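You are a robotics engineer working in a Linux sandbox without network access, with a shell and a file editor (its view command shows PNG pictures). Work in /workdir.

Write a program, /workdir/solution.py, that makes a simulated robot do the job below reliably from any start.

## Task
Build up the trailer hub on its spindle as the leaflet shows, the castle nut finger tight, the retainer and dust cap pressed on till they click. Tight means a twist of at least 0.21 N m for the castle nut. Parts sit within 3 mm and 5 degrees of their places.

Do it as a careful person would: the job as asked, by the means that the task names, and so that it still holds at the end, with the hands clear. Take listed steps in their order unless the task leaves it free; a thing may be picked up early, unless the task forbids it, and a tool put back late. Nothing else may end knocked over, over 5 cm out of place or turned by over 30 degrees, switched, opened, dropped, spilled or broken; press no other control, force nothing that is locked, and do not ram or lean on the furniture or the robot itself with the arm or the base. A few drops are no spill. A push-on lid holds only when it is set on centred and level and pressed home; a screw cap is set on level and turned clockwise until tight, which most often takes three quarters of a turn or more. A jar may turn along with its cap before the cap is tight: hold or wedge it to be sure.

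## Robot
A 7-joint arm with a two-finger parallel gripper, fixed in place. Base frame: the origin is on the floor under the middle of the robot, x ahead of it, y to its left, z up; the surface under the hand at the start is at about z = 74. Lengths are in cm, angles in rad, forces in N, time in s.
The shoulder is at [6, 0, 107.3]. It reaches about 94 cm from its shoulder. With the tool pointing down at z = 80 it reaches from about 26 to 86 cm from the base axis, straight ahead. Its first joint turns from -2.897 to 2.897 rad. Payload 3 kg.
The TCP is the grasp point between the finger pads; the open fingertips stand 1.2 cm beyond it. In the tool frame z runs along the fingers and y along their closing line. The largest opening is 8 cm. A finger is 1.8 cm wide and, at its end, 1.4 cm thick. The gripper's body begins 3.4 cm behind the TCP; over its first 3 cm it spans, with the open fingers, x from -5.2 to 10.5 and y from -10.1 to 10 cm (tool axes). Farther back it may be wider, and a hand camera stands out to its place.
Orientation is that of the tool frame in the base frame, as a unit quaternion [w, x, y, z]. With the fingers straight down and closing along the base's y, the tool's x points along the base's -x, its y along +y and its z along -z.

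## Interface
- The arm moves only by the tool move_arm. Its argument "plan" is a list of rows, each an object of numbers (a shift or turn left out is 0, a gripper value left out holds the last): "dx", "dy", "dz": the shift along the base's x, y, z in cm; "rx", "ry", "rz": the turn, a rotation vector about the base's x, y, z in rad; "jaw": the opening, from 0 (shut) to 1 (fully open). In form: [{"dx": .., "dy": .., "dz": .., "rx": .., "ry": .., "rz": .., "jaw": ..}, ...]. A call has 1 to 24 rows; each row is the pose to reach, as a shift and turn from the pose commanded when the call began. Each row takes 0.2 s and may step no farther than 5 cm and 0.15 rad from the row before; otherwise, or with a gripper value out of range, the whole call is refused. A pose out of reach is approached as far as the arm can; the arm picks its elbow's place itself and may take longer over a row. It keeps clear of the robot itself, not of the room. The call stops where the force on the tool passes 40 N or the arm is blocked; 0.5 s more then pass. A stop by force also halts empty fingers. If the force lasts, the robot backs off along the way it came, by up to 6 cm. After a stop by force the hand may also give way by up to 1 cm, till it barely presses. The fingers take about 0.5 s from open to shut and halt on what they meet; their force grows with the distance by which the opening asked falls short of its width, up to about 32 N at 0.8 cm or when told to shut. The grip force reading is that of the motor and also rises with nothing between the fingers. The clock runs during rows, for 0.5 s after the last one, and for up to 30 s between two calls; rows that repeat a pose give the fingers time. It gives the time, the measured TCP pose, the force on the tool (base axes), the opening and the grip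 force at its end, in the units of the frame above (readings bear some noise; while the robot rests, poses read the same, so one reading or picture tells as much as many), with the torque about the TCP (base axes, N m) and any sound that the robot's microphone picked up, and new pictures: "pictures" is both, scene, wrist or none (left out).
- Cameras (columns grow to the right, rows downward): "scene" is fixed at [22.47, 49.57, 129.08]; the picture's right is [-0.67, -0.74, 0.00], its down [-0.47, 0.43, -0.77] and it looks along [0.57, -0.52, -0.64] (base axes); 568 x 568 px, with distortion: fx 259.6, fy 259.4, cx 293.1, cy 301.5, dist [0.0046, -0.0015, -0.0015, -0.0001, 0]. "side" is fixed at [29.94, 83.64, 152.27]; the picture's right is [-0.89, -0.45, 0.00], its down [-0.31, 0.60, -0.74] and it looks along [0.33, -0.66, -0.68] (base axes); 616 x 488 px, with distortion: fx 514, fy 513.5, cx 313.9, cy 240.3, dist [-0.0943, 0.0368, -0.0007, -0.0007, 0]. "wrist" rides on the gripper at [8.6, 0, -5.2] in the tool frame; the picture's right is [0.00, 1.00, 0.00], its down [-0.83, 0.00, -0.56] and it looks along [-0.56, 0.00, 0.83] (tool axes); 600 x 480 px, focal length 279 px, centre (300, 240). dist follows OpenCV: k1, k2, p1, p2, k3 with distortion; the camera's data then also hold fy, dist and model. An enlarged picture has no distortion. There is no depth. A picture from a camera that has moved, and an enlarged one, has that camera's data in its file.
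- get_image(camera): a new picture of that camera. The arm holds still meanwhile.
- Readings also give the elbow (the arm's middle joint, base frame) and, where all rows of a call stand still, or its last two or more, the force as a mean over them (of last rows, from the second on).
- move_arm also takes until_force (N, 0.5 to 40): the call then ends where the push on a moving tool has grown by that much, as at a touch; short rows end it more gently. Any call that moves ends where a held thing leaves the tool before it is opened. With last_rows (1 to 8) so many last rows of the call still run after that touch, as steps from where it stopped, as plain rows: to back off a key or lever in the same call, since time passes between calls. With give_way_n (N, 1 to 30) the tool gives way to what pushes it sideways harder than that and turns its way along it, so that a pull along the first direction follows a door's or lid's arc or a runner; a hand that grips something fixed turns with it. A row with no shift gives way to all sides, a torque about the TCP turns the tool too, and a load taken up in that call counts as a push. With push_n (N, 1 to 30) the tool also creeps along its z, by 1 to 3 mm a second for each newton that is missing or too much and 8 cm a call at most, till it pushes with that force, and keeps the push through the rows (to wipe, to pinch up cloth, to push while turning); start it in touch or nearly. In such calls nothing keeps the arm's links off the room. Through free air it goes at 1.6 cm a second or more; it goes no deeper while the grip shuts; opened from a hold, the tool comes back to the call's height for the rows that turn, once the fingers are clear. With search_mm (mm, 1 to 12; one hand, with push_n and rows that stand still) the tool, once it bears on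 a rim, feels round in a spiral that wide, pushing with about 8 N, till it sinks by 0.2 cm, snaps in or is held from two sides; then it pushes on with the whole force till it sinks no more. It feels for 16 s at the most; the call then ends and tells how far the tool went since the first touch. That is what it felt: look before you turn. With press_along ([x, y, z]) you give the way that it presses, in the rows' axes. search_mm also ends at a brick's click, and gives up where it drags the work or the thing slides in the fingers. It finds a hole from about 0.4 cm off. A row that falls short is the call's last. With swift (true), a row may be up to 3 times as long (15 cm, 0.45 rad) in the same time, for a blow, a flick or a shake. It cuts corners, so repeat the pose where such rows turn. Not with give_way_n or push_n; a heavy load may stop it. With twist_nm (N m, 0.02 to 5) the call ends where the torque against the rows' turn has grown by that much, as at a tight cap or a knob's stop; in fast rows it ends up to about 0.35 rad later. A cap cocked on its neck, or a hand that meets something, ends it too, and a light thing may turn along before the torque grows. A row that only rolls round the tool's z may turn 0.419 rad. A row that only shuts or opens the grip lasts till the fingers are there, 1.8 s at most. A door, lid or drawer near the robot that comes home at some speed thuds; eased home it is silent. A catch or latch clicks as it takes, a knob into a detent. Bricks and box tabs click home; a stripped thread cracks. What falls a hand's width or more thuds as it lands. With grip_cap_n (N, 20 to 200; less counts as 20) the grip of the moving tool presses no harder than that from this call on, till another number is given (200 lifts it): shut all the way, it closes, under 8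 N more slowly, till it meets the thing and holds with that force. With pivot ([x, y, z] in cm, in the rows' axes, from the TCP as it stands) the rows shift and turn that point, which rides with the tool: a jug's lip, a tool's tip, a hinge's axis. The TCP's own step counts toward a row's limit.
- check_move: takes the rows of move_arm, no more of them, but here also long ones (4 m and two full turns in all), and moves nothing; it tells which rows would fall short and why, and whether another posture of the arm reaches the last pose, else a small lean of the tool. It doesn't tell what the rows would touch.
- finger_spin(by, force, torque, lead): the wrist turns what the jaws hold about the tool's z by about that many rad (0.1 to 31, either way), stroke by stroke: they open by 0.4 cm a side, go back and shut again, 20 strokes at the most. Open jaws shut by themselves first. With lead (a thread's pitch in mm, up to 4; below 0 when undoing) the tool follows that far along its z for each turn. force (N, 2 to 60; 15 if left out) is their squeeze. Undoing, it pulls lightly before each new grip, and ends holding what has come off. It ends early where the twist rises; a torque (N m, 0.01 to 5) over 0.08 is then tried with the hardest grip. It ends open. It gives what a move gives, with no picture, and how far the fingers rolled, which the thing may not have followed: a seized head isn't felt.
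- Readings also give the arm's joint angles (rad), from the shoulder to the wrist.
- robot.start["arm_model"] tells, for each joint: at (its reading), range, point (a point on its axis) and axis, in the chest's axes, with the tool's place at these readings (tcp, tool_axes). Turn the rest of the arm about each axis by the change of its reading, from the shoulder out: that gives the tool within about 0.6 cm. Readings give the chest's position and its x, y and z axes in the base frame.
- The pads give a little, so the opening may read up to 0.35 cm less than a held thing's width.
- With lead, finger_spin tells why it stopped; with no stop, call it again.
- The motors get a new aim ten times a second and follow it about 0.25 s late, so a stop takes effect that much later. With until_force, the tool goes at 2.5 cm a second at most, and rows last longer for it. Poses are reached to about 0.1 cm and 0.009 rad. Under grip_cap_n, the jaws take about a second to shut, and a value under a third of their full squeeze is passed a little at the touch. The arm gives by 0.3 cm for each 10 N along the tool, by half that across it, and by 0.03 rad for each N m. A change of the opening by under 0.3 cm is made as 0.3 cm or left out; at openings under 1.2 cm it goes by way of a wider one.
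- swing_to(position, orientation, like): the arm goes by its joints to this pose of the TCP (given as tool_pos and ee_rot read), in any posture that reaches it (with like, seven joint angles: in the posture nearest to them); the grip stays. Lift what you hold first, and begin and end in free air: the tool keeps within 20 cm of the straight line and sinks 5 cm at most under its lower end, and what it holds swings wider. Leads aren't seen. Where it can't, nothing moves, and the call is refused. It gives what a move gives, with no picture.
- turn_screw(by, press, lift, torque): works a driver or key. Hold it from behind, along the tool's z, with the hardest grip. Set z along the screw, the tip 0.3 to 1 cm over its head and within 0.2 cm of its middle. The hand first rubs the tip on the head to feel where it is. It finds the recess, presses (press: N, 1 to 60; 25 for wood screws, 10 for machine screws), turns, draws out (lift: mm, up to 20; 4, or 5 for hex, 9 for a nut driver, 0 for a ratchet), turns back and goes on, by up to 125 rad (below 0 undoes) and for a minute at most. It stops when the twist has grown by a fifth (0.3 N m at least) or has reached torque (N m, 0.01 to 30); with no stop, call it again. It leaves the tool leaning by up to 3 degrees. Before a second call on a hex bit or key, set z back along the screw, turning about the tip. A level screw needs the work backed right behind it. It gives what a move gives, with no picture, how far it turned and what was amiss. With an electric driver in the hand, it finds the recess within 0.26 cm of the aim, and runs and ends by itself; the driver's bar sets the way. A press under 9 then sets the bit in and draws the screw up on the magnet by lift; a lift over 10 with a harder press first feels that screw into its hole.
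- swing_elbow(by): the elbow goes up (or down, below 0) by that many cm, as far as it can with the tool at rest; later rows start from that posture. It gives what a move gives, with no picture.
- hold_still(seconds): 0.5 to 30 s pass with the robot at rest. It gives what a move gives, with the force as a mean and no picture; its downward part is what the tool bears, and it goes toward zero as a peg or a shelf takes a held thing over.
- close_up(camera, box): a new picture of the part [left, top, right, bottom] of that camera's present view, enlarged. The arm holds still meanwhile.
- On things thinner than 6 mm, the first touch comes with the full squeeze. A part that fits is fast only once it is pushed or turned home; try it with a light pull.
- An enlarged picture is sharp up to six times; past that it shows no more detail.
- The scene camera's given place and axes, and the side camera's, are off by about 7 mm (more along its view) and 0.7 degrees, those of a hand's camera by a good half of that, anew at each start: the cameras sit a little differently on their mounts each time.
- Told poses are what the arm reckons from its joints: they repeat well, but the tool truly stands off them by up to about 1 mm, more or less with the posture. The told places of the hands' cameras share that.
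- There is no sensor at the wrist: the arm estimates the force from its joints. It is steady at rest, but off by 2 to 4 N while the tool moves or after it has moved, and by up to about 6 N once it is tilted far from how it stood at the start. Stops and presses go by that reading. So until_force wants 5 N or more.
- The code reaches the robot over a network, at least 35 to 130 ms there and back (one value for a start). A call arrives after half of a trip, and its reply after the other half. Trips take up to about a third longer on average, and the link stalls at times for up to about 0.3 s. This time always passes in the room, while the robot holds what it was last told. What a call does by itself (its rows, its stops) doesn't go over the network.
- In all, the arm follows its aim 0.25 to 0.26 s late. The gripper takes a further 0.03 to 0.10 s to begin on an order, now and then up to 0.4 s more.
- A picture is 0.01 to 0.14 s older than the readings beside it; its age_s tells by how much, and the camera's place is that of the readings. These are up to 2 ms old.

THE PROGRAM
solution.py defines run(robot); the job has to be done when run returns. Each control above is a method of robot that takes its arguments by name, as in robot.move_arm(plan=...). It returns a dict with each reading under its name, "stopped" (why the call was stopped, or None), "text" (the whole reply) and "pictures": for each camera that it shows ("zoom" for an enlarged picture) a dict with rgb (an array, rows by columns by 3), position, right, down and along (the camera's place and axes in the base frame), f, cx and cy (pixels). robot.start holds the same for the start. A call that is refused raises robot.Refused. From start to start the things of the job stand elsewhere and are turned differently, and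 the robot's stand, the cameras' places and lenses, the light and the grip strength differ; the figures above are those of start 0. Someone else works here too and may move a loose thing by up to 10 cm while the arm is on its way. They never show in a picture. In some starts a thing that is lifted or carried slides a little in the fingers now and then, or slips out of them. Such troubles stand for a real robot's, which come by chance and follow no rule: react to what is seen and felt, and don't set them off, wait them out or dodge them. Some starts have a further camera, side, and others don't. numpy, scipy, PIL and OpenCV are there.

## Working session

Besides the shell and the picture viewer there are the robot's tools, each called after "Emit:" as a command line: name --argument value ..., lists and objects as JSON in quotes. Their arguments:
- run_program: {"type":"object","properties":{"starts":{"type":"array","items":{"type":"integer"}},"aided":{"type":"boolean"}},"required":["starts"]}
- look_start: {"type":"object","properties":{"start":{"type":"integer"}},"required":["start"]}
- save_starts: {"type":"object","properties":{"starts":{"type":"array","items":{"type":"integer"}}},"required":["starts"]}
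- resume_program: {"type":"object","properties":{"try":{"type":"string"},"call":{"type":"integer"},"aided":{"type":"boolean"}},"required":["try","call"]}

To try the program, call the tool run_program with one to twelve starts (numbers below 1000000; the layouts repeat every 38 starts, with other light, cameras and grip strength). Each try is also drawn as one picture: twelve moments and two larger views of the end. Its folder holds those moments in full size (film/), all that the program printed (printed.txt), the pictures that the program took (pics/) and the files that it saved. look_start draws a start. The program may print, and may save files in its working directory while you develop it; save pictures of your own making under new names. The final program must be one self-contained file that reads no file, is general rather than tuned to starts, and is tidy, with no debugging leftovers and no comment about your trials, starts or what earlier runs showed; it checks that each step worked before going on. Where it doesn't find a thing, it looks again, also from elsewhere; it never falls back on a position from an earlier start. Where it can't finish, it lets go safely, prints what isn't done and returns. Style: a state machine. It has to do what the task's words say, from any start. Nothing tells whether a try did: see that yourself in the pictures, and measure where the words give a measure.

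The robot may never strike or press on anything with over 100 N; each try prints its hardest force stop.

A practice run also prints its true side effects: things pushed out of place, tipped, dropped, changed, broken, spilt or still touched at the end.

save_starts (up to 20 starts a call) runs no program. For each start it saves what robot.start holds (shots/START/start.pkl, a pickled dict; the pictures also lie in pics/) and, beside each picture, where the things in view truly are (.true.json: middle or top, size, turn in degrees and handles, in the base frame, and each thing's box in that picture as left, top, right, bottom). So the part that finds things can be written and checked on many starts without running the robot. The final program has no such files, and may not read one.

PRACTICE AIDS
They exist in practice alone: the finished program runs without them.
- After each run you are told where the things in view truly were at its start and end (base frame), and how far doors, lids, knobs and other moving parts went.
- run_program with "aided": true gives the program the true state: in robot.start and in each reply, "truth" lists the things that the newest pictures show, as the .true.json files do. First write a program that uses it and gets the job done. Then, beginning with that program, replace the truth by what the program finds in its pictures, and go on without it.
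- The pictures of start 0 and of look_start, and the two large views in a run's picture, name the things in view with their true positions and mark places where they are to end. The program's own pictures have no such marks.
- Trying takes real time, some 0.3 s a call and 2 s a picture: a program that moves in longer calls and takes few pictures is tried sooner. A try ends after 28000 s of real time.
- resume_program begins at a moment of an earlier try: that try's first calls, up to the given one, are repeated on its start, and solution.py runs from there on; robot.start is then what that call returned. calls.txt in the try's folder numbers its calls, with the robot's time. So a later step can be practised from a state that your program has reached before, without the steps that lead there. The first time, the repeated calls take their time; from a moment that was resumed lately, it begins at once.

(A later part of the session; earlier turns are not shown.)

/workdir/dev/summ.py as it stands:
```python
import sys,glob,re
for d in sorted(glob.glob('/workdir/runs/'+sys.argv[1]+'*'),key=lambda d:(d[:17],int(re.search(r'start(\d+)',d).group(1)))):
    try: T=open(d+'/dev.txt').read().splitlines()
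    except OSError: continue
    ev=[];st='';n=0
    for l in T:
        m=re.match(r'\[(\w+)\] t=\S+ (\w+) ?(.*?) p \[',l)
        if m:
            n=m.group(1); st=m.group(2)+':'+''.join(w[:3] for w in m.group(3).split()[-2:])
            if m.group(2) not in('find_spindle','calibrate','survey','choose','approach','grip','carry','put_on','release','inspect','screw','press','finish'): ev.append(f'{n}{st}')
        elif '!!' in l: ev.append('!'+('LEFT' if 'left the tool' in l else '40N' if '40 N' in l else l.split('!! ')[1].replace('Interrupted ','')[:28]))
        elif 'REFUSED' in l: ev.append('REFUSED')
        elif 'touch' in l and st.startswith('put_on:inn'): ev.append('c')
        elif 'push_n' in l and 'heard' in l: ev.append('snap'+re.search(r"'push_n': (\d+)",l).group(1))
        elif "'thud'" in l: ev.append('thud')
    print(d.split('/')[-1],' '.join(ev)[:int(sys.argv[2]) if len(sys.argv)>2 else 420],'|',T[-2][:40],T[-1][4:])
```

```bash
cd /workdir && python dev/summ.py 102 900 | sed 's/[0-9]*find_leaflet:gresea//; s/[0-9]*recover:[a-z]* //g'
```

```text
102_start135  thud !DROP2 !the fingers met something !the fingers met something !the fingers met something !the fingers met something !40N !the fingers met something !the fingers met something !the fingers met something !the fingers met something !GiveUp the grease seal could | Stopped: the grease seal couldn't be fit t 817.0 calls 233 pictures 96 cpu 500
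102_start136  thud !DROP7 83set_down:innbea 107set_down:innbea !LEFT 124set_down:innbea 169set_down:duscap thud !DROP6 !GiveUp the wheel hub is out  | Stopped: the wheel hub is out of reach.  t 549.8 calls 211 pictures 66 cpu 812
102_start137  thud !DROP3 !LEFT thud !DROP15 !the part isn't there 165set_down:nutret thud !LEFT 184set_down:duscap !LEFT 201set_down:duscap !LEFT thud !DROP9 280set_down:outbea thud !DROP10 364set_down:casnut thud !LEFT thud !DROP11 snap20 thud !DROP24 472set_down:duscap 497set_down:duscap snap30 | The hub is built up. t 1042.7 calls 533 pictures 142 cpu 188
102_start138  !the part isn't there thud !DROP10 74set_down:whehub 107set_down:gresea 152set_down:innbea thud !DROP17 c thud !DROP4 269set_down:outbea thud !DROP10 thud !DROP7 371set_down:casnut 417set_down:nutret snap30 thud !DROP1 494set_down:duscap 520set_down:duscap snap20 | The hub is built up. t 1204.8 calls 556 pictures 146 cpu 276
102_start139  55set_down:gresea thud !DROP11 c 142set_down:casnut 163set_down:nutret 184set_down:whehub thud !DROP5 thud !DROP7 319set_down:casnut thud !DROP10 384set_down:nutret snap20 thud !DROP12 451set_down:duscap snap10 | The hub is built up. t 1005.0 calls 485 pictures 123 cpu 338
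102_start140  thud !DROP14 thud !DROP10 c c thud !DROP8 170set_down:outbea thud !DROP1 318hunt:casnut !the hand met something 442hunt:casnut 543hunt:casnut |     fallen[333] NUT [59.16 18.98 76.  ]  t 3224.2 calls 575 pictures 334 cpu 5006
102_start141  thud !DROP0 thud !DROP3 121set_down:innbea !LEFT 139set_down:innbea thud !LEFT 181set_down:casnut thud !DROP6 253set_down:outbea thud !DROP13 thud !DROP16 thud !DROP17 snap30 thud !DROP6 456set_down:duscap 481set_down:duscap snap20 | The hub is built up. t 1266.7 calls 517 pictures 144 cpu 406
102_start204  !the part isn't there thud !DROP7 !the fingers missed the part !the fingers missed the part !the fingers missed the part !the part isn't there !the fingers missed the part !the fingers missed the part !the fingers missed the part !the fingers missed the part !GiveUp the grease seal could | Stopped: the grease seal couldn't be fit t 521.5 calls 194 pictures 75 cpu 258
102_start205  thud !DROP3 65hunt:gresea !40N !40N !40N !40N !40N !the hand met something 159hunt:gresea !the hand met something 212hunt:gresea 254set_down:whehub !the fingers met something | Stopped: the fingers met something. Not  t 1626.9 calls 283 pictures 144 cpu 1586
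102_start206  thud !DROP8 c c 109set_down:nutret 131set_down:whehub thud !DROP18 !the fingers met something thud !DROP9 thud !DROP7 313set_down:nutret snap30 thud !DROP13 snap10 | The hub is built up. t 741.8 calls 392 pictures 96 cpu 77
102_start207  thud !DROP4 77set_down:gresea 124set_down:innbea thud !DROP6 c snap30 snap20 | The hub is built up. t 841.9 calls 342 pictures 96 cpu 243
102_start210  66set_down:innbea !DROP3 !GiveUp the wheel hub is out  | Stopped: the wheel hub is out of reach.  t 387.5 calls 143 pictures 57 cpu 734
```

```bash
cd /workdir && ls && wc -l src/*.py && diff -r src src_v6 && cat dev/build.py
```

```text
dev
fallback_v2.py
final_v1.py
pics
runs
shots
solution.py
src
src_v1
src_v2
src_v3
src_v4
src_v5
src_v6
start0
  502 src/a_vision.py
  187 src/b_arm.py
  279 src/c_plan.py
  631 src/d_job.py
 1599 total
import sys,re
src=''.join(open(f'/workdir/src/{n}.py').read() for n in ('a_vision','b_arm','c_plan','d_job'))
open('/workdir/dev/prog.py','w').write(src)
if 'final' not in sys.argv:
    st=src[src.index('# ---- states'):]
    if '# ---- helpers' in st: st=st[:st.index('# ---- helpers')]
    states=[n for n in re.findall(r'    def (\w+)\(self\):',st) if n!='let_go']
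    src+='\nSTATES_FOR_HOOK='+repr(states)+open('/workdir/dev/hook.py').read()
    for a in sys.argv[1:]:
        src+='\n'+open(a).read()
open('/workdir/solution.py','w').write(src)
compile(src,'solution.py','exec'); print('built',len(src.splitlines()))
```

```bash
cd /workdir && cat src/d_job.py
```

```text
# ---------------------------------------------------------------- the job

SPINDLE_TOP = BENCH + SPINDLE.height
HUB_RIM = BENCH + WHEEL_HUB.seat + HUB.height
CLEAR_HEIGHT = SPINDLE_TOP + 6.0         # with the TCP this high the hand passes over everything
SURVEY_HEIGHT = BENCH + 36.0
HOME, OVERHEAD = (-24, 0), (-2, 0)       # viewpoints lie so far ahead of and to the left of the spindle
VIEWPOINTS = [HOME, OVERHEAD, (-12, 22), (-12, -22), (-36, 18), (-36, -18)]
NUT_TORQUE, NUT_PITCH = 0.35, 1.5
TRIES_PER_PART = 20


class GiveUp(Exception):
    """The job can't be finished."""


def best_sighting(sightings):
    """The (part, pose) that the picture confirms best."""
    return max(sightings, key=lambda sighting: sighting[1].match)


class Job:
    """The state machine. Each state is a method that does one step, checks it and names the next state."""

    def __init__(self, robot):
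        self.robot, self.arm = robot, Arm(robot)
        self.eye = Eye(self.arm)
        self.spindle = self.leaflet = self.chart = self.posture = None
        self.todo = list(PARTS)
        self.wanted = self.part = PARTS[0]     # the part that is due, and the one that is dealt with now
        self.places = {}                 # where the loose parts lie
        self.unconfirmed = []            # places where a part seemed to lie, but didn't show from close by
        self.lost = set()                # parts that have had to be hunted for
        self.tries = dict.fromkeys(PARTS, 0)
        self.failed = []                 # poses of the tool that came to nothing
        self.grasp = None
        self.held = None                 # the part's pose in the tool frame
        self.secured = False             # the part has been screwed tight or pressed home

    def run(self):
        state = self.find_spindle
        try:
            while state:
                try:
                    state = state()
                except (Interrupted, self.robot.Refused) as mishap:
                    self.count_try(mishap)
                    state = self.recover
        except Exception as reason:      # whatever ends the job, the hand lets go safely
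            self.stop(reason)

    # ---- what is known about the bench

    @property
    def fitted(self):
        return [part for part in PARTS if part not in self.todo]

    @property
    def missing(self):
        """The parts to look for. One that has been sought in vain can wait till it is due."""
        return [part for part in self.todo
                if part not in self.places and (self.tries[part] < 3 or part is self.todo[0])]

    @property
    def holding(self):
        return bool(self.held) and not self.arm.lost_hold and self.arm.opening > self.part.width / 2

    @property
    def hub(self):
        """The hub's pose, loose or fitted, or None."""
        return self.seat_of(WHEEL_HUB) if WHEEL_HUB in self.fitted else self.places.get(WHEEL_HUB)

    @property
    def floor(self):
        """The lowest that the TCP can go over the spindle."""
        return HUB_RIM + TIP + 0.1 if WHEEL_HUB in self.fitted else SPINDLE_TOP - 3.0

    @property
    def carrying_height(self):
        return max(CLEAR_HEIGHT - 1, SPINDLE_TOP + 3.0 + self.held.foot[2])

    def work_axes(self, roll=0.0):
        return tool_axes(bearing(self.spindle.foot) + roll)

    def seat_of(self, part):
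        return Pose(self.spindle.foot + part.seat * UP)

    def hiders(self):
        """What stands on the plate and may hide an edge."""
        return [(SPINDLE.inside, self.spindle)] + [(part.shape.inside, self.seat_of(part)) for part in self.fitted]

    def supports(self, part, point):
        """The heights of what the part may lie on near that point."""
        heights = [BENCH, BENCH + REST_HEIGHT] if part.shape is WASHER else [BENCH]
        if level_distance(point, self.spindle.foot) < 9:
            heights.append(BENCH + PLATE_HEIGHT)
        if part is not WHEEL_HUB and self.hub and level_distance(point, self.hub.foot) < 7:
            heights.append(self.hub.foot[2] + FLANGE_HEIGHT)
        return heights

    def surroundings(self, without=(), fitted=()):
        """What is in the hand's way, without some loose parts, and with some more parts on the spindle."""
        middle = self.spindle.foot[:2]
        columns = [(*middle, 1.25, SPINDLE_TOP - 1.5), (*middle, 0.95, SPINDLE_TOP), (*middle, 3.5, BENCH + 3.8)]
        columns += [(*corner[:2], 1.6, BENCH + 0.8)
                    for corner in self.spindle.place(box_points((-3.6, 3.6), (-5.6, 5.6), (0, 0), 3.6))]
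        for part in PARTS:
            if part in self.fitted or part in fitted:
                columns += part.columns(self.seat_of(part))
            if part in self.places and part not in without:
                columns += part.columns(self.places[part])
        return Surroundings(columns, self.leaflet, self.failed)

    def grasp_of(self, part, without=(), fitted=()):
        """The cheapest way to get at the loose part."""
        place, surroundings = self.places[part], self.surroundings((part, *without), fitted)
        if part is WHEEL_HUB and place.tilt > 1.0:
            return plan_tipping(HUB, place, surroundings) if place.lying else plan_toppling(place, surroundings)
        options = [plan_tipping(part.shape, place, surroundings)] if place.lying else []
        return min([*options, plan_grasp(part, place, surroundings)], key=lambda grasp: grasp.cost)

    # ---- looking

    def sight_spindle(self):
        """A view of the spindle, its pose there, and the points of it that show, with their pixels; or None."""
        for reach, step in ((0.8, 0.08), (3.0, 0.15)):
            view = self.eye.close(SPINDLE, self.spindle, reach + 0.5)
            right, down, along = view.camera()[1].T
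            shifts = lattice((right, reach, step), (down, reach, step), (along, reach, 2.5 * step))
            pose = locate(view, SPINDLE, [self.spindle], shifts, freedom(0.5, 0.5, 0.5, 0.015, 0.015, 0.03), blur=2.5)
            if pose.match > GOOD_MATCH:
                points = view.visible(SPINDLE, pose)[0]
                return view, pose, points, view.project(pose.place(points))
        return None

    def fit_near(self, view, part, poses, reach):
        """The loose part's pose, within that level distance of one of these poses, which are alike in tilt."""
        slack = 0.05 * (np.sin(poses[0].tilt) > 0.01)
        ways = freedom(0.3, 0.3, 0.08 + 2 * slack, slack, slack, 0.1 if part.shape.period else slack)
        shifts = level_grid(reach, max(0.1, reach / 25))
        return locate(view, part.shape, poses, shifts, ways, self.hiders(), blur=2.5, starts=2)

    def fit_resting(self, view, part, point, reach, tilts):
        """The loose part's pose, if its bulk shows near that point and it rests at one of these tilts."""
        shape, sight, fits = part.shape, view.camera()[0] - point, []
        for support, tilt in product(self.supports(part, point), tilts):
            poses = poses_at_tilt(shape, at_height(point, support + shape.depth(tilt)), tilt)
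            for pose in poses:
                offset = pose.place(shape.bulk) - point
                pose.foot += sight * offset[2] / sight[2] - offset
            fits.append(self.fit_near(view, part, poses, reach))
        pose = best_of(fits)
        if on_rest(part, pose):
            pose.axes = turn(rail_yaw(view, pose) * UP)
        return pose

    def sight_loose(self, parts, guess, reach, fallen=True):
        """Which of these parts lies near the guess, and how: (part, pose). It may have fallen over."""
        shape = parts[0].shape
        view, point = self.eye.close(shape, guess, reach + (3.5 if shape is WASHER else 1.0)), guess.place(shape.bulk)
        best = best_sighting([(part, self.fit_resting(view, part, point, reach, [0.0])) for part in parts])
        reach += 2.0 if shape is HUB else 0.5
        for kind, least_hint in enumerate((0.0, 0.25) if fallen else ()):
            if least_hint <= best[1].match < SURE_MATCH:
                other = best_sighting([(part, self.fit_resting(view, part, point, reach, part.shape.tilts[kind]))
                                       for part in parts])
                best = other if other[1].match > best[1].match + 0.1 else best
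        return best

    def believes(self, part, pose):
        """Whether the sighting is good enough. Where one has misled before, it has to be better."""
        among_edges = any(level_distance(pose.foot, other.foot) < 11 for other in (self.spindle, self.hub) if other)
        if among_edges and self.eye.sees_edge_on(pose):
            return False
        return pose.match > GOOD_MATCH + 0.07 * sum(part.lies_alike(pose, other) for other in self.unconfirmed)

    def update_places(self, chart):
        """Checks the places of the loose parts against a wide picture, and looks closer at what is new.
        Gives the places that have the colours of a missing part, but didn't show its shape."""
        def taken(foot):
            return any(level_distance(foot, self.places[part].foot) < part.shape.radius + 1 for part in seen)

        ahead, aside, _ = np.moveaxis(self.leaflet.local(chart.grid), -1, 0)
        room = np.minimum(np.maximum(-ahead, np.abs(aside) - LEAFLET_REACH),
                          level_distance(chart.grid, self.spindle.foot) - 2.6)
        candidates = {look: chart.places(look, room) for look in LOOKS if look in [p.look for p in self.todo]}
        seen = {part for part in self.todo if part in self.places
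                and any(level_distance(foot, self.places[part].foot) < 1.2 for _, foot in candidates[part.look])}
        for fallen, look in product((False, True), candidates):
            for score, foot in candidates[look]:
                unseen = [part for part in self.todo if part.look == look and part not in seen]
                if not unseen or (fallen or score < 0.5) and all(part in self.places for part in unseen):
                    break
                if taken(foot):
                    continue
                guess = Pose(foot + UP * (REST_HEIGHT if look == "washer" else 0))
                part, pose = self.sight_loose(unseen, guess, 2.0 if look == "hub" else 1.2, fallen)
                if part in self.places and level_distance(pose.foot, self.places[part].foot) > 3:
                    for twin in set(unseen) - set(self.places):    # the bearings differ only by which end is up
                        part, pose = twin, pose.overturned(part.shape)
                if self.believes(part, pose):
                    self.places[part] = pose
                    seen.add(part)
        return [foot for part in self.missing for score, foot in candidates[part.look]
                if score > 0.4 and not taken(foot)]

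    def look_from(self, viewpoint):
        self.go_to_viewpoint(viewpoint)
        chart = BenchMap(self.eye.wide())
        if viewpoint == HOME:
            self.chart = chart
        return self.update_places(chart)

    def visit_hiding_places(self, part):
        """Goes to the plate, the hub and the leaflet's foot in turn, and yields the spots to look at there."""
        rings = [(self.spindle.foot, (5, 9))] + ([(self.hub.foot + FLANGE_HEIGHT * UP, (5,))] if self.hub else [])
        for (centre, radii), roll in product(rings, (0.0, 2.6)) if part is not WHEEL_HUB else ():
            self.arm.travel(at_height(centre, CLEAR_HEIGHT + 6), tool_axes(bearing(centre) + roll), CLEAR_HEIGHT)
            yield [centre + radius * heading(angle) for radius in radii
                   for angle in np.linspace(0, 2 * np.pi, radius + 4, endpoint=False)]
        self.go_to_viewpoint(OVERHEAD)
        radius = part.shape.radius
        yield self.leaflet.place(lattice((ACROSS, LEAFLET_REACH + 2, max(radius, 3))) + 0.6 * radius * ALONG)

    def sight_held(self):
        """Measures how the part sits in the fingers. Tells whether it shows there."""
        part, hand = self.part, self.arm.pose
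        squash = np.diag([1, min((self.arm.opening + 0.06) / part.width, 1) if part.squash else 1, 1])
        along, across, out = hand.axes.T
        guess = Pose(hand.place(self.held.foot * [1, 0, 1]), hand.axes @ squash @ self.held.axes)
        view = self.eye.close(part.shape, guess, 1.0)
        poses = [guess.moved(part.shape, np.r_[0.9 * out, swing * across]) for swing in span(0.48, 0.08)]
        shifts = lattice((along, 0.9, 0.07), (across, 0.1, 0.1), (out, 1.5, 0.07))
        ways = freedom(0.2, 0.05, 0.1, 0.02, 0.03, 0.05 * bool(part.shape.period), hand.axes)
        pose = locate(view, part.shape, poses, shifts, ways, self.hiders(), starts=6)
        if pose.match > GOOD_MATCH:
            self.held = Pose(hand.local(pose.foot), np.linalg.inv(hand.axes @ squash) @ pose.axes)
        return pose.match > GOOD_MATCH

    def fit_seated(self, part):
        """The part's pose if it is level on the spindle, at or a little over its seat."""
        shape, seat = part.shape, self.seat_of(part)
        shifts = lattice((ALONG, 0.1, 0.05), (ACROSS, 0.1, 0.05), (UP, 1.1, 0.08)) + 0.8 * UP
        ways = freedom(0.03, 0.03, 0.2, 0.02, 0.02, 0.05 * bool(shape.period))
        poses = poses_at_tilt(shape, seat.middle(shape), 0.0)
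        return locate(self.eye.close(shape, seat, 1.0), shape, poses, shifts, ways, self.hiders())

    def fit_hanging(self, part, tilts=(0.0, 0.2, 0.4, 0.6), reach=1.0, lowest=1.0):
        """The part's pose if it hangs anywhere on the spindle at one of these tilts."""
        shape, seat = part.shape, self.seat_of(part)
        lifts = np.arange(lowest, max(SPINDLE.height - part.seat, 0.5) + 1.5, 2.0)
        view = self.eye.close(shape, Pose(seat.foot + lifts.mean() * UP), 0.5 + reach + 0.6 * lifts.mean())
        poses = [pose for lift, tilt in product(lifts, tilts)
                 for pose in poses_at_tilt(shape, seat.middle(shape) + lift * UP, tilt)]
        shifts = lattice((ALONG, reach, 0.125), (ACROSS, reach, 0.125), (UP, 1.0, 0.2))
        return locate(view, shape, poses, shifts, freedom(0.2, 0.2, 0.2, 0.07, 0.07, 0.1), self.hiders(), 3.0, starts=6)

    def sight_fitted(self, part):
        """The part's pose on the spindle, or None. What isn't plain to see has to show from two sides."""
        doubtful = []
        for roll in (0.0, 1.3, -1.3):
            self.arm.travel(at_height(self.spindle.foot, CLEAR_HEIGHT + 1), self.work_axes(roll), CLEAR_HEIGHT)
            seated = self.fit_seated(part)
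            if seated.match > SURE_MATCH:
                return seated
            hanging = self.fit_hanging(part)
            pose = hanging if hanging.match > seated.match + 0.1 else seated
            if pose.match < GOOD_MATCH and part in self.lost and WHEEL_HUB in self.fitted:
                pose = self.fit_hanging(part, np.arange(2, 17) * np.pi / 16, 1.8, 0.2)    # it may lie cocked on the hub
            if pose.match > GOOD_MATCH:
                if any(part.lies_alike(pose, other) for other in doubtful):
                    return pose
< truncated lines 275-325 >
...m(viewpoint)
            if hints:                    # once more, from where the likeliest place shows well
                facing = self.spindle.local(hints[0])[:2] - [14, 0]
                self.look_from(tuple(0.75 * facing + 0.25 * np.array(viewpoint)))
            if not self.missing:
                return self.choose
        return self.hunt

    def hunt(self):
        """Looks for a missing part where its colours don't give it away."""
        part = self.part = self.missing[0]
        self.count_try()
        self.lost.add(part)
        if self.sight_fitted(part):
            return self.inspect
        for spots in self.visit_hiding_places(part):
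            poses = [self.sight_loose([part], Pose(spot), 1.8)[1] for spot in spots]
            poses = [pose for pose in poses if self.believes(part, pose)]
            if poses:
                self.places[part] = best_of(poses)
                break
        if self.todo[0] not in self.places:
            raise GiveUp(f"the {self.todo[0].name} wasn't found")
        return self.choose

    def choose(self):
        """Picks the next part. Before it come a part that the hub would shut in, and one that is in the way."""
        def shut_in(part):
            return self.grasp_of(part, movable, [WHEEL_HUB]).cost > self.grasp_of(part, movable).cost + 2

        def room_left_by(part):
            alone = Surroundings(part.columns(self.places[part]), self.leaflet, [])
            return alone.room(hand.foot[None], hand.axes[None], self.wanted.opening)

        movable = [part for part in self.todo if part in self.places and self.tries[part] < 4]
        hub_fallen = bool(self.hub) and self.hub.tilt > 1.0
        self.wanted = WHEEL_HUB if hub_fallen else self.todo[0]
        if self.wanted is WHEEL_HUB and not hub_fallen:
            self.wanted = next((part for part in movable if part is not WHEEL_HUB and shut_in(part)), WHEEL_HUB)
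        self.part, free = self.wanted, self.grasp_of(self.wanted, movable)
        if free.cost < min(self.grasp_of(self.wanted).cost - 4, NO_WAY):
            hand = free.tool_pose(self.wanted, self.places[self.wanted])
            self.part = min((part for part in movable if part is not self.wanted), key=room_left_by)
        return self.approach

    def approach(self):
        """Hovers over the part and looks again, since it may have been moved."""
        part = self.part
        self.count_try()
        self.arm.jaws(part.opening)
        for _ in range(4):
            place, self.grasp = self.places[part], self.grasp_of(part)
            if self.grasp.cost >= NO_WAY:
                raise GiveUp(f"the {part.name} is out of reach")
            self.failed.append(self.grasp.tool_pose(part, place))
            self.arm.travel(self.failed[-1].foot + 7 * UP, self.grasp.axes, CLEAR_HEIGHT)
            pose = self.places[part] = self.sight_loose([part], place, 1.5)[1]
            if pose.match < GOOD_MATCH:
                self.unconfirmed.append(place)
                break
            self.failed.pop()
            if part.lies_alike(pose, place):
                return self.tip_up if self.grasp.stroke else self.grip
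        del self.places[part]
        return self.survey

    def tip_up(self):
        """Pushes a part that has fallen over, so that it tips toward its foot."""
        arm, start = self.arm, self.grasp.tool_pose(self.part, self.places.pop(self.part))
        self.failed.append(start)
        arm.jaws(0)
        if not arm.lower(start.foot, start.axes, step=0.5):
            raise Interrupted("the fingers met something")
        arm.follow([np.r_[start.foot + shift, arm.aim[3:]] for shift in self.grasp.stroke], until_force=25)
        arm.rise(CLEAR_HEIGHT)
        self.let_go()
        return self.survey

    def grip(self):
        """Measures the part once more from close by, and takes it."""
        part, place = self.part, self.places.pop(self.part)
        self.failed.append(self.grasp.tool_pose(part, place))
        if not self.arm.lower(self.failed[-1].foot + 1.5 * UP, self.grasp.axes, step=0.5):
            raise Interrupted("the hand met something")
        place = self.fit_near(self.eye.close(part.shape, place, 1.3), part, [place], 0.6)
        if place.match < GOOD_MATCH:
            raise Interrupted("the part isn't there")
        self.close_on(place)
        self.failed.pop()
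        self.arm.go(self.arm.position + 2 * UP, step=1.0)
        return self.carry if part is self.todo[0] and self.grasp.direct else self.set_down

    def set_down(self):
        """Stands the part on a free spot as upright as the hand can, to grip it from straight above."""
        arm = self.arm
        surroundings = self.surroundings(fitted=[WHEEL_HUB])
        if self.wanted in self.places:   # the way to the part that is due has to stay free
            surroundings.columns.append((*self.places[self.wanted].foot[:2], 11.0, BENCH - 5))
        pose = plan_set_down(self.part, self.held, arm.pose, self.chart, surroundings)
        if not pose:
            raise GiveUp(f"there is no room to put down the {self.part.name}")
        self.failed.append(pose)
        arm.travel(pose.foot + 3 * UP, pose.axes, self.carrying_height)
        self.failed.pop()
        arm.lower(pose.foot - 0.7 * UP, pose.axes, slack=1.3)
        axis = arm.axes @ self.held.axis
        if axis[2] < 0.3 and self.part.shape is not WIDE_END_UP:
            # It would fall back from its edge. Dragged over its rim, it swings on in the fingers.
            arm.move(arm.position - 1.8 * unit(axis * [1, 1, 0]), axes_of(arm.aim[3:] * [0.8, 0.8, 1]), step=0.1,
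                     push_n=18, press_along=[0, 0, -1])
        self.let_go()
        arm.go(arm.position - 3 * arm.axes[:, 2], step=1.0)
        return self.survey

    def carry(self):
        """Brings the part over the spindle and measures how it sits in the fingers."""
        for roll, lift in ((0.0, 0), (1.2, 0), (-1.0, 6)):
            height = self.carrying_height + lift
            self.arm.travel(at_height(self.spindle.foot, height), self.work_axes(roll), height)
            if abs(self.arm.joints[2] - self.posture[2]) > 1.0:
                self.go_to_viewpoint(HOME)
                self.arm.travel(at_height(self.spindle.foot, height), self.work_axes(roll), height + 5)
            if not self.holding:
                break
            if self.sight_held():
                return self.put_on if self.held.axis[2] < -np.cos(0.35 + self.part.slant) else self.set_down
        return self.recover

    def put_on(self):
        """Lowers the part over the spindle as far as the hand can follow, or till it bears.
        A ring that catches on an edge tips in the fingers: it is levelled and tried nearer to that edge."""
        arm, part, middle = self.arm, self.part, self.spindle.foot
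        top = max([SPINDLE_TOP] + [self.seat_of(other).foot[2] + other.shape.height for other in self.fitted])
        arm.go(*self.tool_pose_for(at_height(middle, top + 0.8)), step=1.0, settle=1)
        for force in (6, 7, 8, 10, 12, 15):
            position, axes = self.tool_pose_for(at_height(middle, BENCH + part.touch))
            arm.feel_down(at_height(position, max(position[2] - 0.5, self.floor)), axes, force)
            if not self.holding:
                return self.recover
            if arm.position[2] < max(position[2], self.floor) + 0.25:
                return {"slip": self.release, "screw": self.screw, "press": self.press}[part.fitting]
            if not self.sight_held():
                break
            foot, lean = arm.pose.place(self.held.foot), (arm.axes @ self.held.axis) * [1, 1, 0]
            middle = foot - 0.03 * unit(lean) * (0.03 < np.linalg.norm(lean) < 0.2)
            arm.go(*self.tool_pose_for(middle + 0.8 * UP), step=0.5, settle=1)
        self.count_try()
        return self.carry

    def release(self):
        self.let_go()
        return self.inspect

    def screw(self):
        for _ in range(4):
            stopped = self.arm.spin(1, NUT_TORQUE, NUT_PITCH)
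            if stopped:
                self.secured = "torque asked" in stopped
                break
        self.let_go()
        return self.inspect

    def press(self):
        """Presses the held part on, harder and harder till it clicks."""
        for force in (10, 20, 30, 30):
            if not self.arm.heard_click:
                self.arm.push(force)
        self.secured = self.arm.heard_click
        self.arm.push(1)
        return self.release

    def press_top(self):
        """Presses the part home with the shut fingertips, which can press harder than a grip."""
        top = self.seat_of(self.part).place((self.part.shape.height + TIP) * UP)
        self.arm.jaws(0)
        self.arm.travel(top + 1.5 * UP, self.work_axes(), CLEAR_HEIGHT)
        self.arm.feel_down(top - 2.0 * UP, force=38, step=0.15)
        self.secured = True
        self.arm.move(top + 5.0 * UP)
        self.let_go()
        return self.inspect

    def inspect(self):
        """Checks that the part is in its place."""
        part = self.part
        pose = self.sight_fitted(part)
        if "pop" in self.arm.sounds:
            self.secured, self.arm.sounds = False, ""
            if not pose and part is DUST_CAP:    # it may have taken the retainer with it
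                self.part = NUT_RETAINER
                self.todo.insert(0, NUT_RETAINER)
                return self.inspect
        if not pose:
            return self.survey
        gap, level = pose.foot[2] - self.seat_of(part).foot[2], pose.tilt < 0.07
        sunk = pose.middle(part.shape)[2] + part.shape.depth(np.pi - pose.tilt) < self.floor - TIP + 0.3
        if part is self.todo[0]:
            if level and gap < 0.22 and (self.secured or part.fitting == "slip") or sunk:
                self.places.pop(part, None)
                self.todo.remove(part)   # a ring that has sunk out of the fingers' reach is seated by the next part
                return self.survey if self.todo else self.finish
            if level and gap < 0.7 and part.fitting == "press" and not self.secured:
                return self.press_top
        self.count_try()
        self.grasp = plan_grasp(part, pose, self.surroundings(), self.floor)
        self.places[part] = pose
        return self.take_off

    def take_off(self):
        """Takes back the part that sits wrongly on the spindle."""
        arm, part, place = self.arm, self.part, self.places.pop(self.part)
        if self.grasp.cost >= NO_WAY:
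            raise GiveUp(f"the {part.name} sits wrongly and can't be gripped")
        self.failed.append(self.grasp.tool_pose(part, place))
        arm.jaws(part.opening)
        arm.travel(self.failed[-1].foot + 3 * UP, self.grasp.axes, CLEAR_HEIGHT)
        self.close_on(place)
        self.failed.pop()
        if part.fitting == "screw" and place.foot[2] < SPINDLE_TOP - 0.2:
            for _ in range(4):
                arm.spin(-1, 3 * NUT_TORQUE, NUT_PITCH)
                if arm.opening < part.width + 0.5:
                    break
            arm.jaws(0)
        arm.go(arm.position + 2 * UP, step=0.5)
        return self.carry if part is self.todo[0] and self.grasp.direct else self.set_down

    def recover(self):
        """After a mishap: puts down what is still held, or else looks where the part has got to."""
        where = self.arm.position
        if not self.holding:
            self.let_go()
        if self.arm.stuck:
            self.arm.unwind(CLEAR_HEIGHT)
        if self.holding:
            return self.set_down
        self.arm.rise(CLEAR_HEIGHT)
        if not self.leaflet:
            return self.find_spindle
        return self.inspect if level_distance(where, self.spindle.foot) < 6 else self.survey

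    def finish(self):
        self.arm.move(at_height(self.arm.position, SURVEY_HEIGHT))
        print("The hub is built up.")

    # ---- helpers of the states

    def count_try(self, mishap=None):
        self.tries[self.part] += 1
        if self.tries[self.part] > TRIES_PER_PART:
            raise GiveUp(mishap or f"the {self.part.name} couldn't be fitted")

    def close_on(self, place):
        """Lowers the open fingers round the part and shuts them on it."""
        part, arm, goal = self.part, self.arm, self.grasp.tool_pose(self.part, place)
        arm.go(goal.foot + 1.5 * UP, goal.axes, step=1.0)
        if not arm.lower(goal.foot, goal.axes, step=0.1):
            raise Interrupted("the fingers met something")
        arm.jaws(part.width - part.squash if part.squash else 0)
        if abs(arm.opening - part.width + part.squash) > 0.6:
            raise Interrupted("the fingers missed the part")
        middle = arm.pose.local(place.middle(part.shape)) * [1, 0, 1]
        self.held = pose_about(part.shape, middle, arm.axes.T @ place.axes)
        arm.sounds, arm.lost_hold, self.secured = "", False, False

    def tool_pose_for(self, foot):
        """The tool's position and axes with the held part level and its foot at that point."""
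        axes = turn(-lean_of(self.work_axes() @ self.held.axis)) @ self.work_axes()
        return foot - axes @ self.held.foot, axes

    def let_go(self):
        """Opens the fingers. A pad that clings to the part drags the hand aside, and is twisted off."""
        arm, hand = self.arm, self.arm.pose
        if self.holding:
            arm.jaws(self.part.width + 1.0)
            for roll in (0.3, -0.3, 0.6):
                if level_distance(arm.position, hand.foot) > 0.25:
                    arm.move(hand.foot, turn(roll * UP) @ hand.axes)
        arm.jaws(self.part.width + 2.3)
        self.held = None

    def go_to_viewpoint(self, viewpoint):
        """The tool truly stands a little off its told pose, differently in each posture of the arm.
        So at home the arm goes back to the posture that it had after the calibration."""
        out = (self.spindle.place(np.r_[viewpoint, 0]) - SHOULDER) * [1, 1, 0]
        position = at_height(SHOULDER + unit(out) * np.clip(np.linalg.norm(out), 30, 72), SURVEY_HEIGHT)
        self.arm.travel(position, tool_axes(self.spindle.yaw), CLEAR_HEIGHT + 4 * self.holding)
        if self.posture is None:
            self.posture = self.arm.joints
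        elif viewpoint == HOME and abs(self.arm.joints[2] - self.posture[2]) > 0.2:
            self.arm.swing(self.arm.pose, self.posture)

    def stop(self, reason):
        """Puts down what is held, takes the hand away and tells what isn't done."""
        with suppress(GiveUp, Interrupted, self.robot.Refused):
            if self.holding:
                self.set_down()
        with suppress(Interrupted, self.robot.Refused):
            if self.holding:
                self.arm.feel_down(at_height(self.arm.position, BENCH))
            self.let_go()
            self.arm.rise(CLEAR_HEIGHT)
        print(f"Stopped: {reason}. Not fitted: {', '.join(part.name for part in self.todo)}.")


def run(robot):
    Job(robot).run()
```

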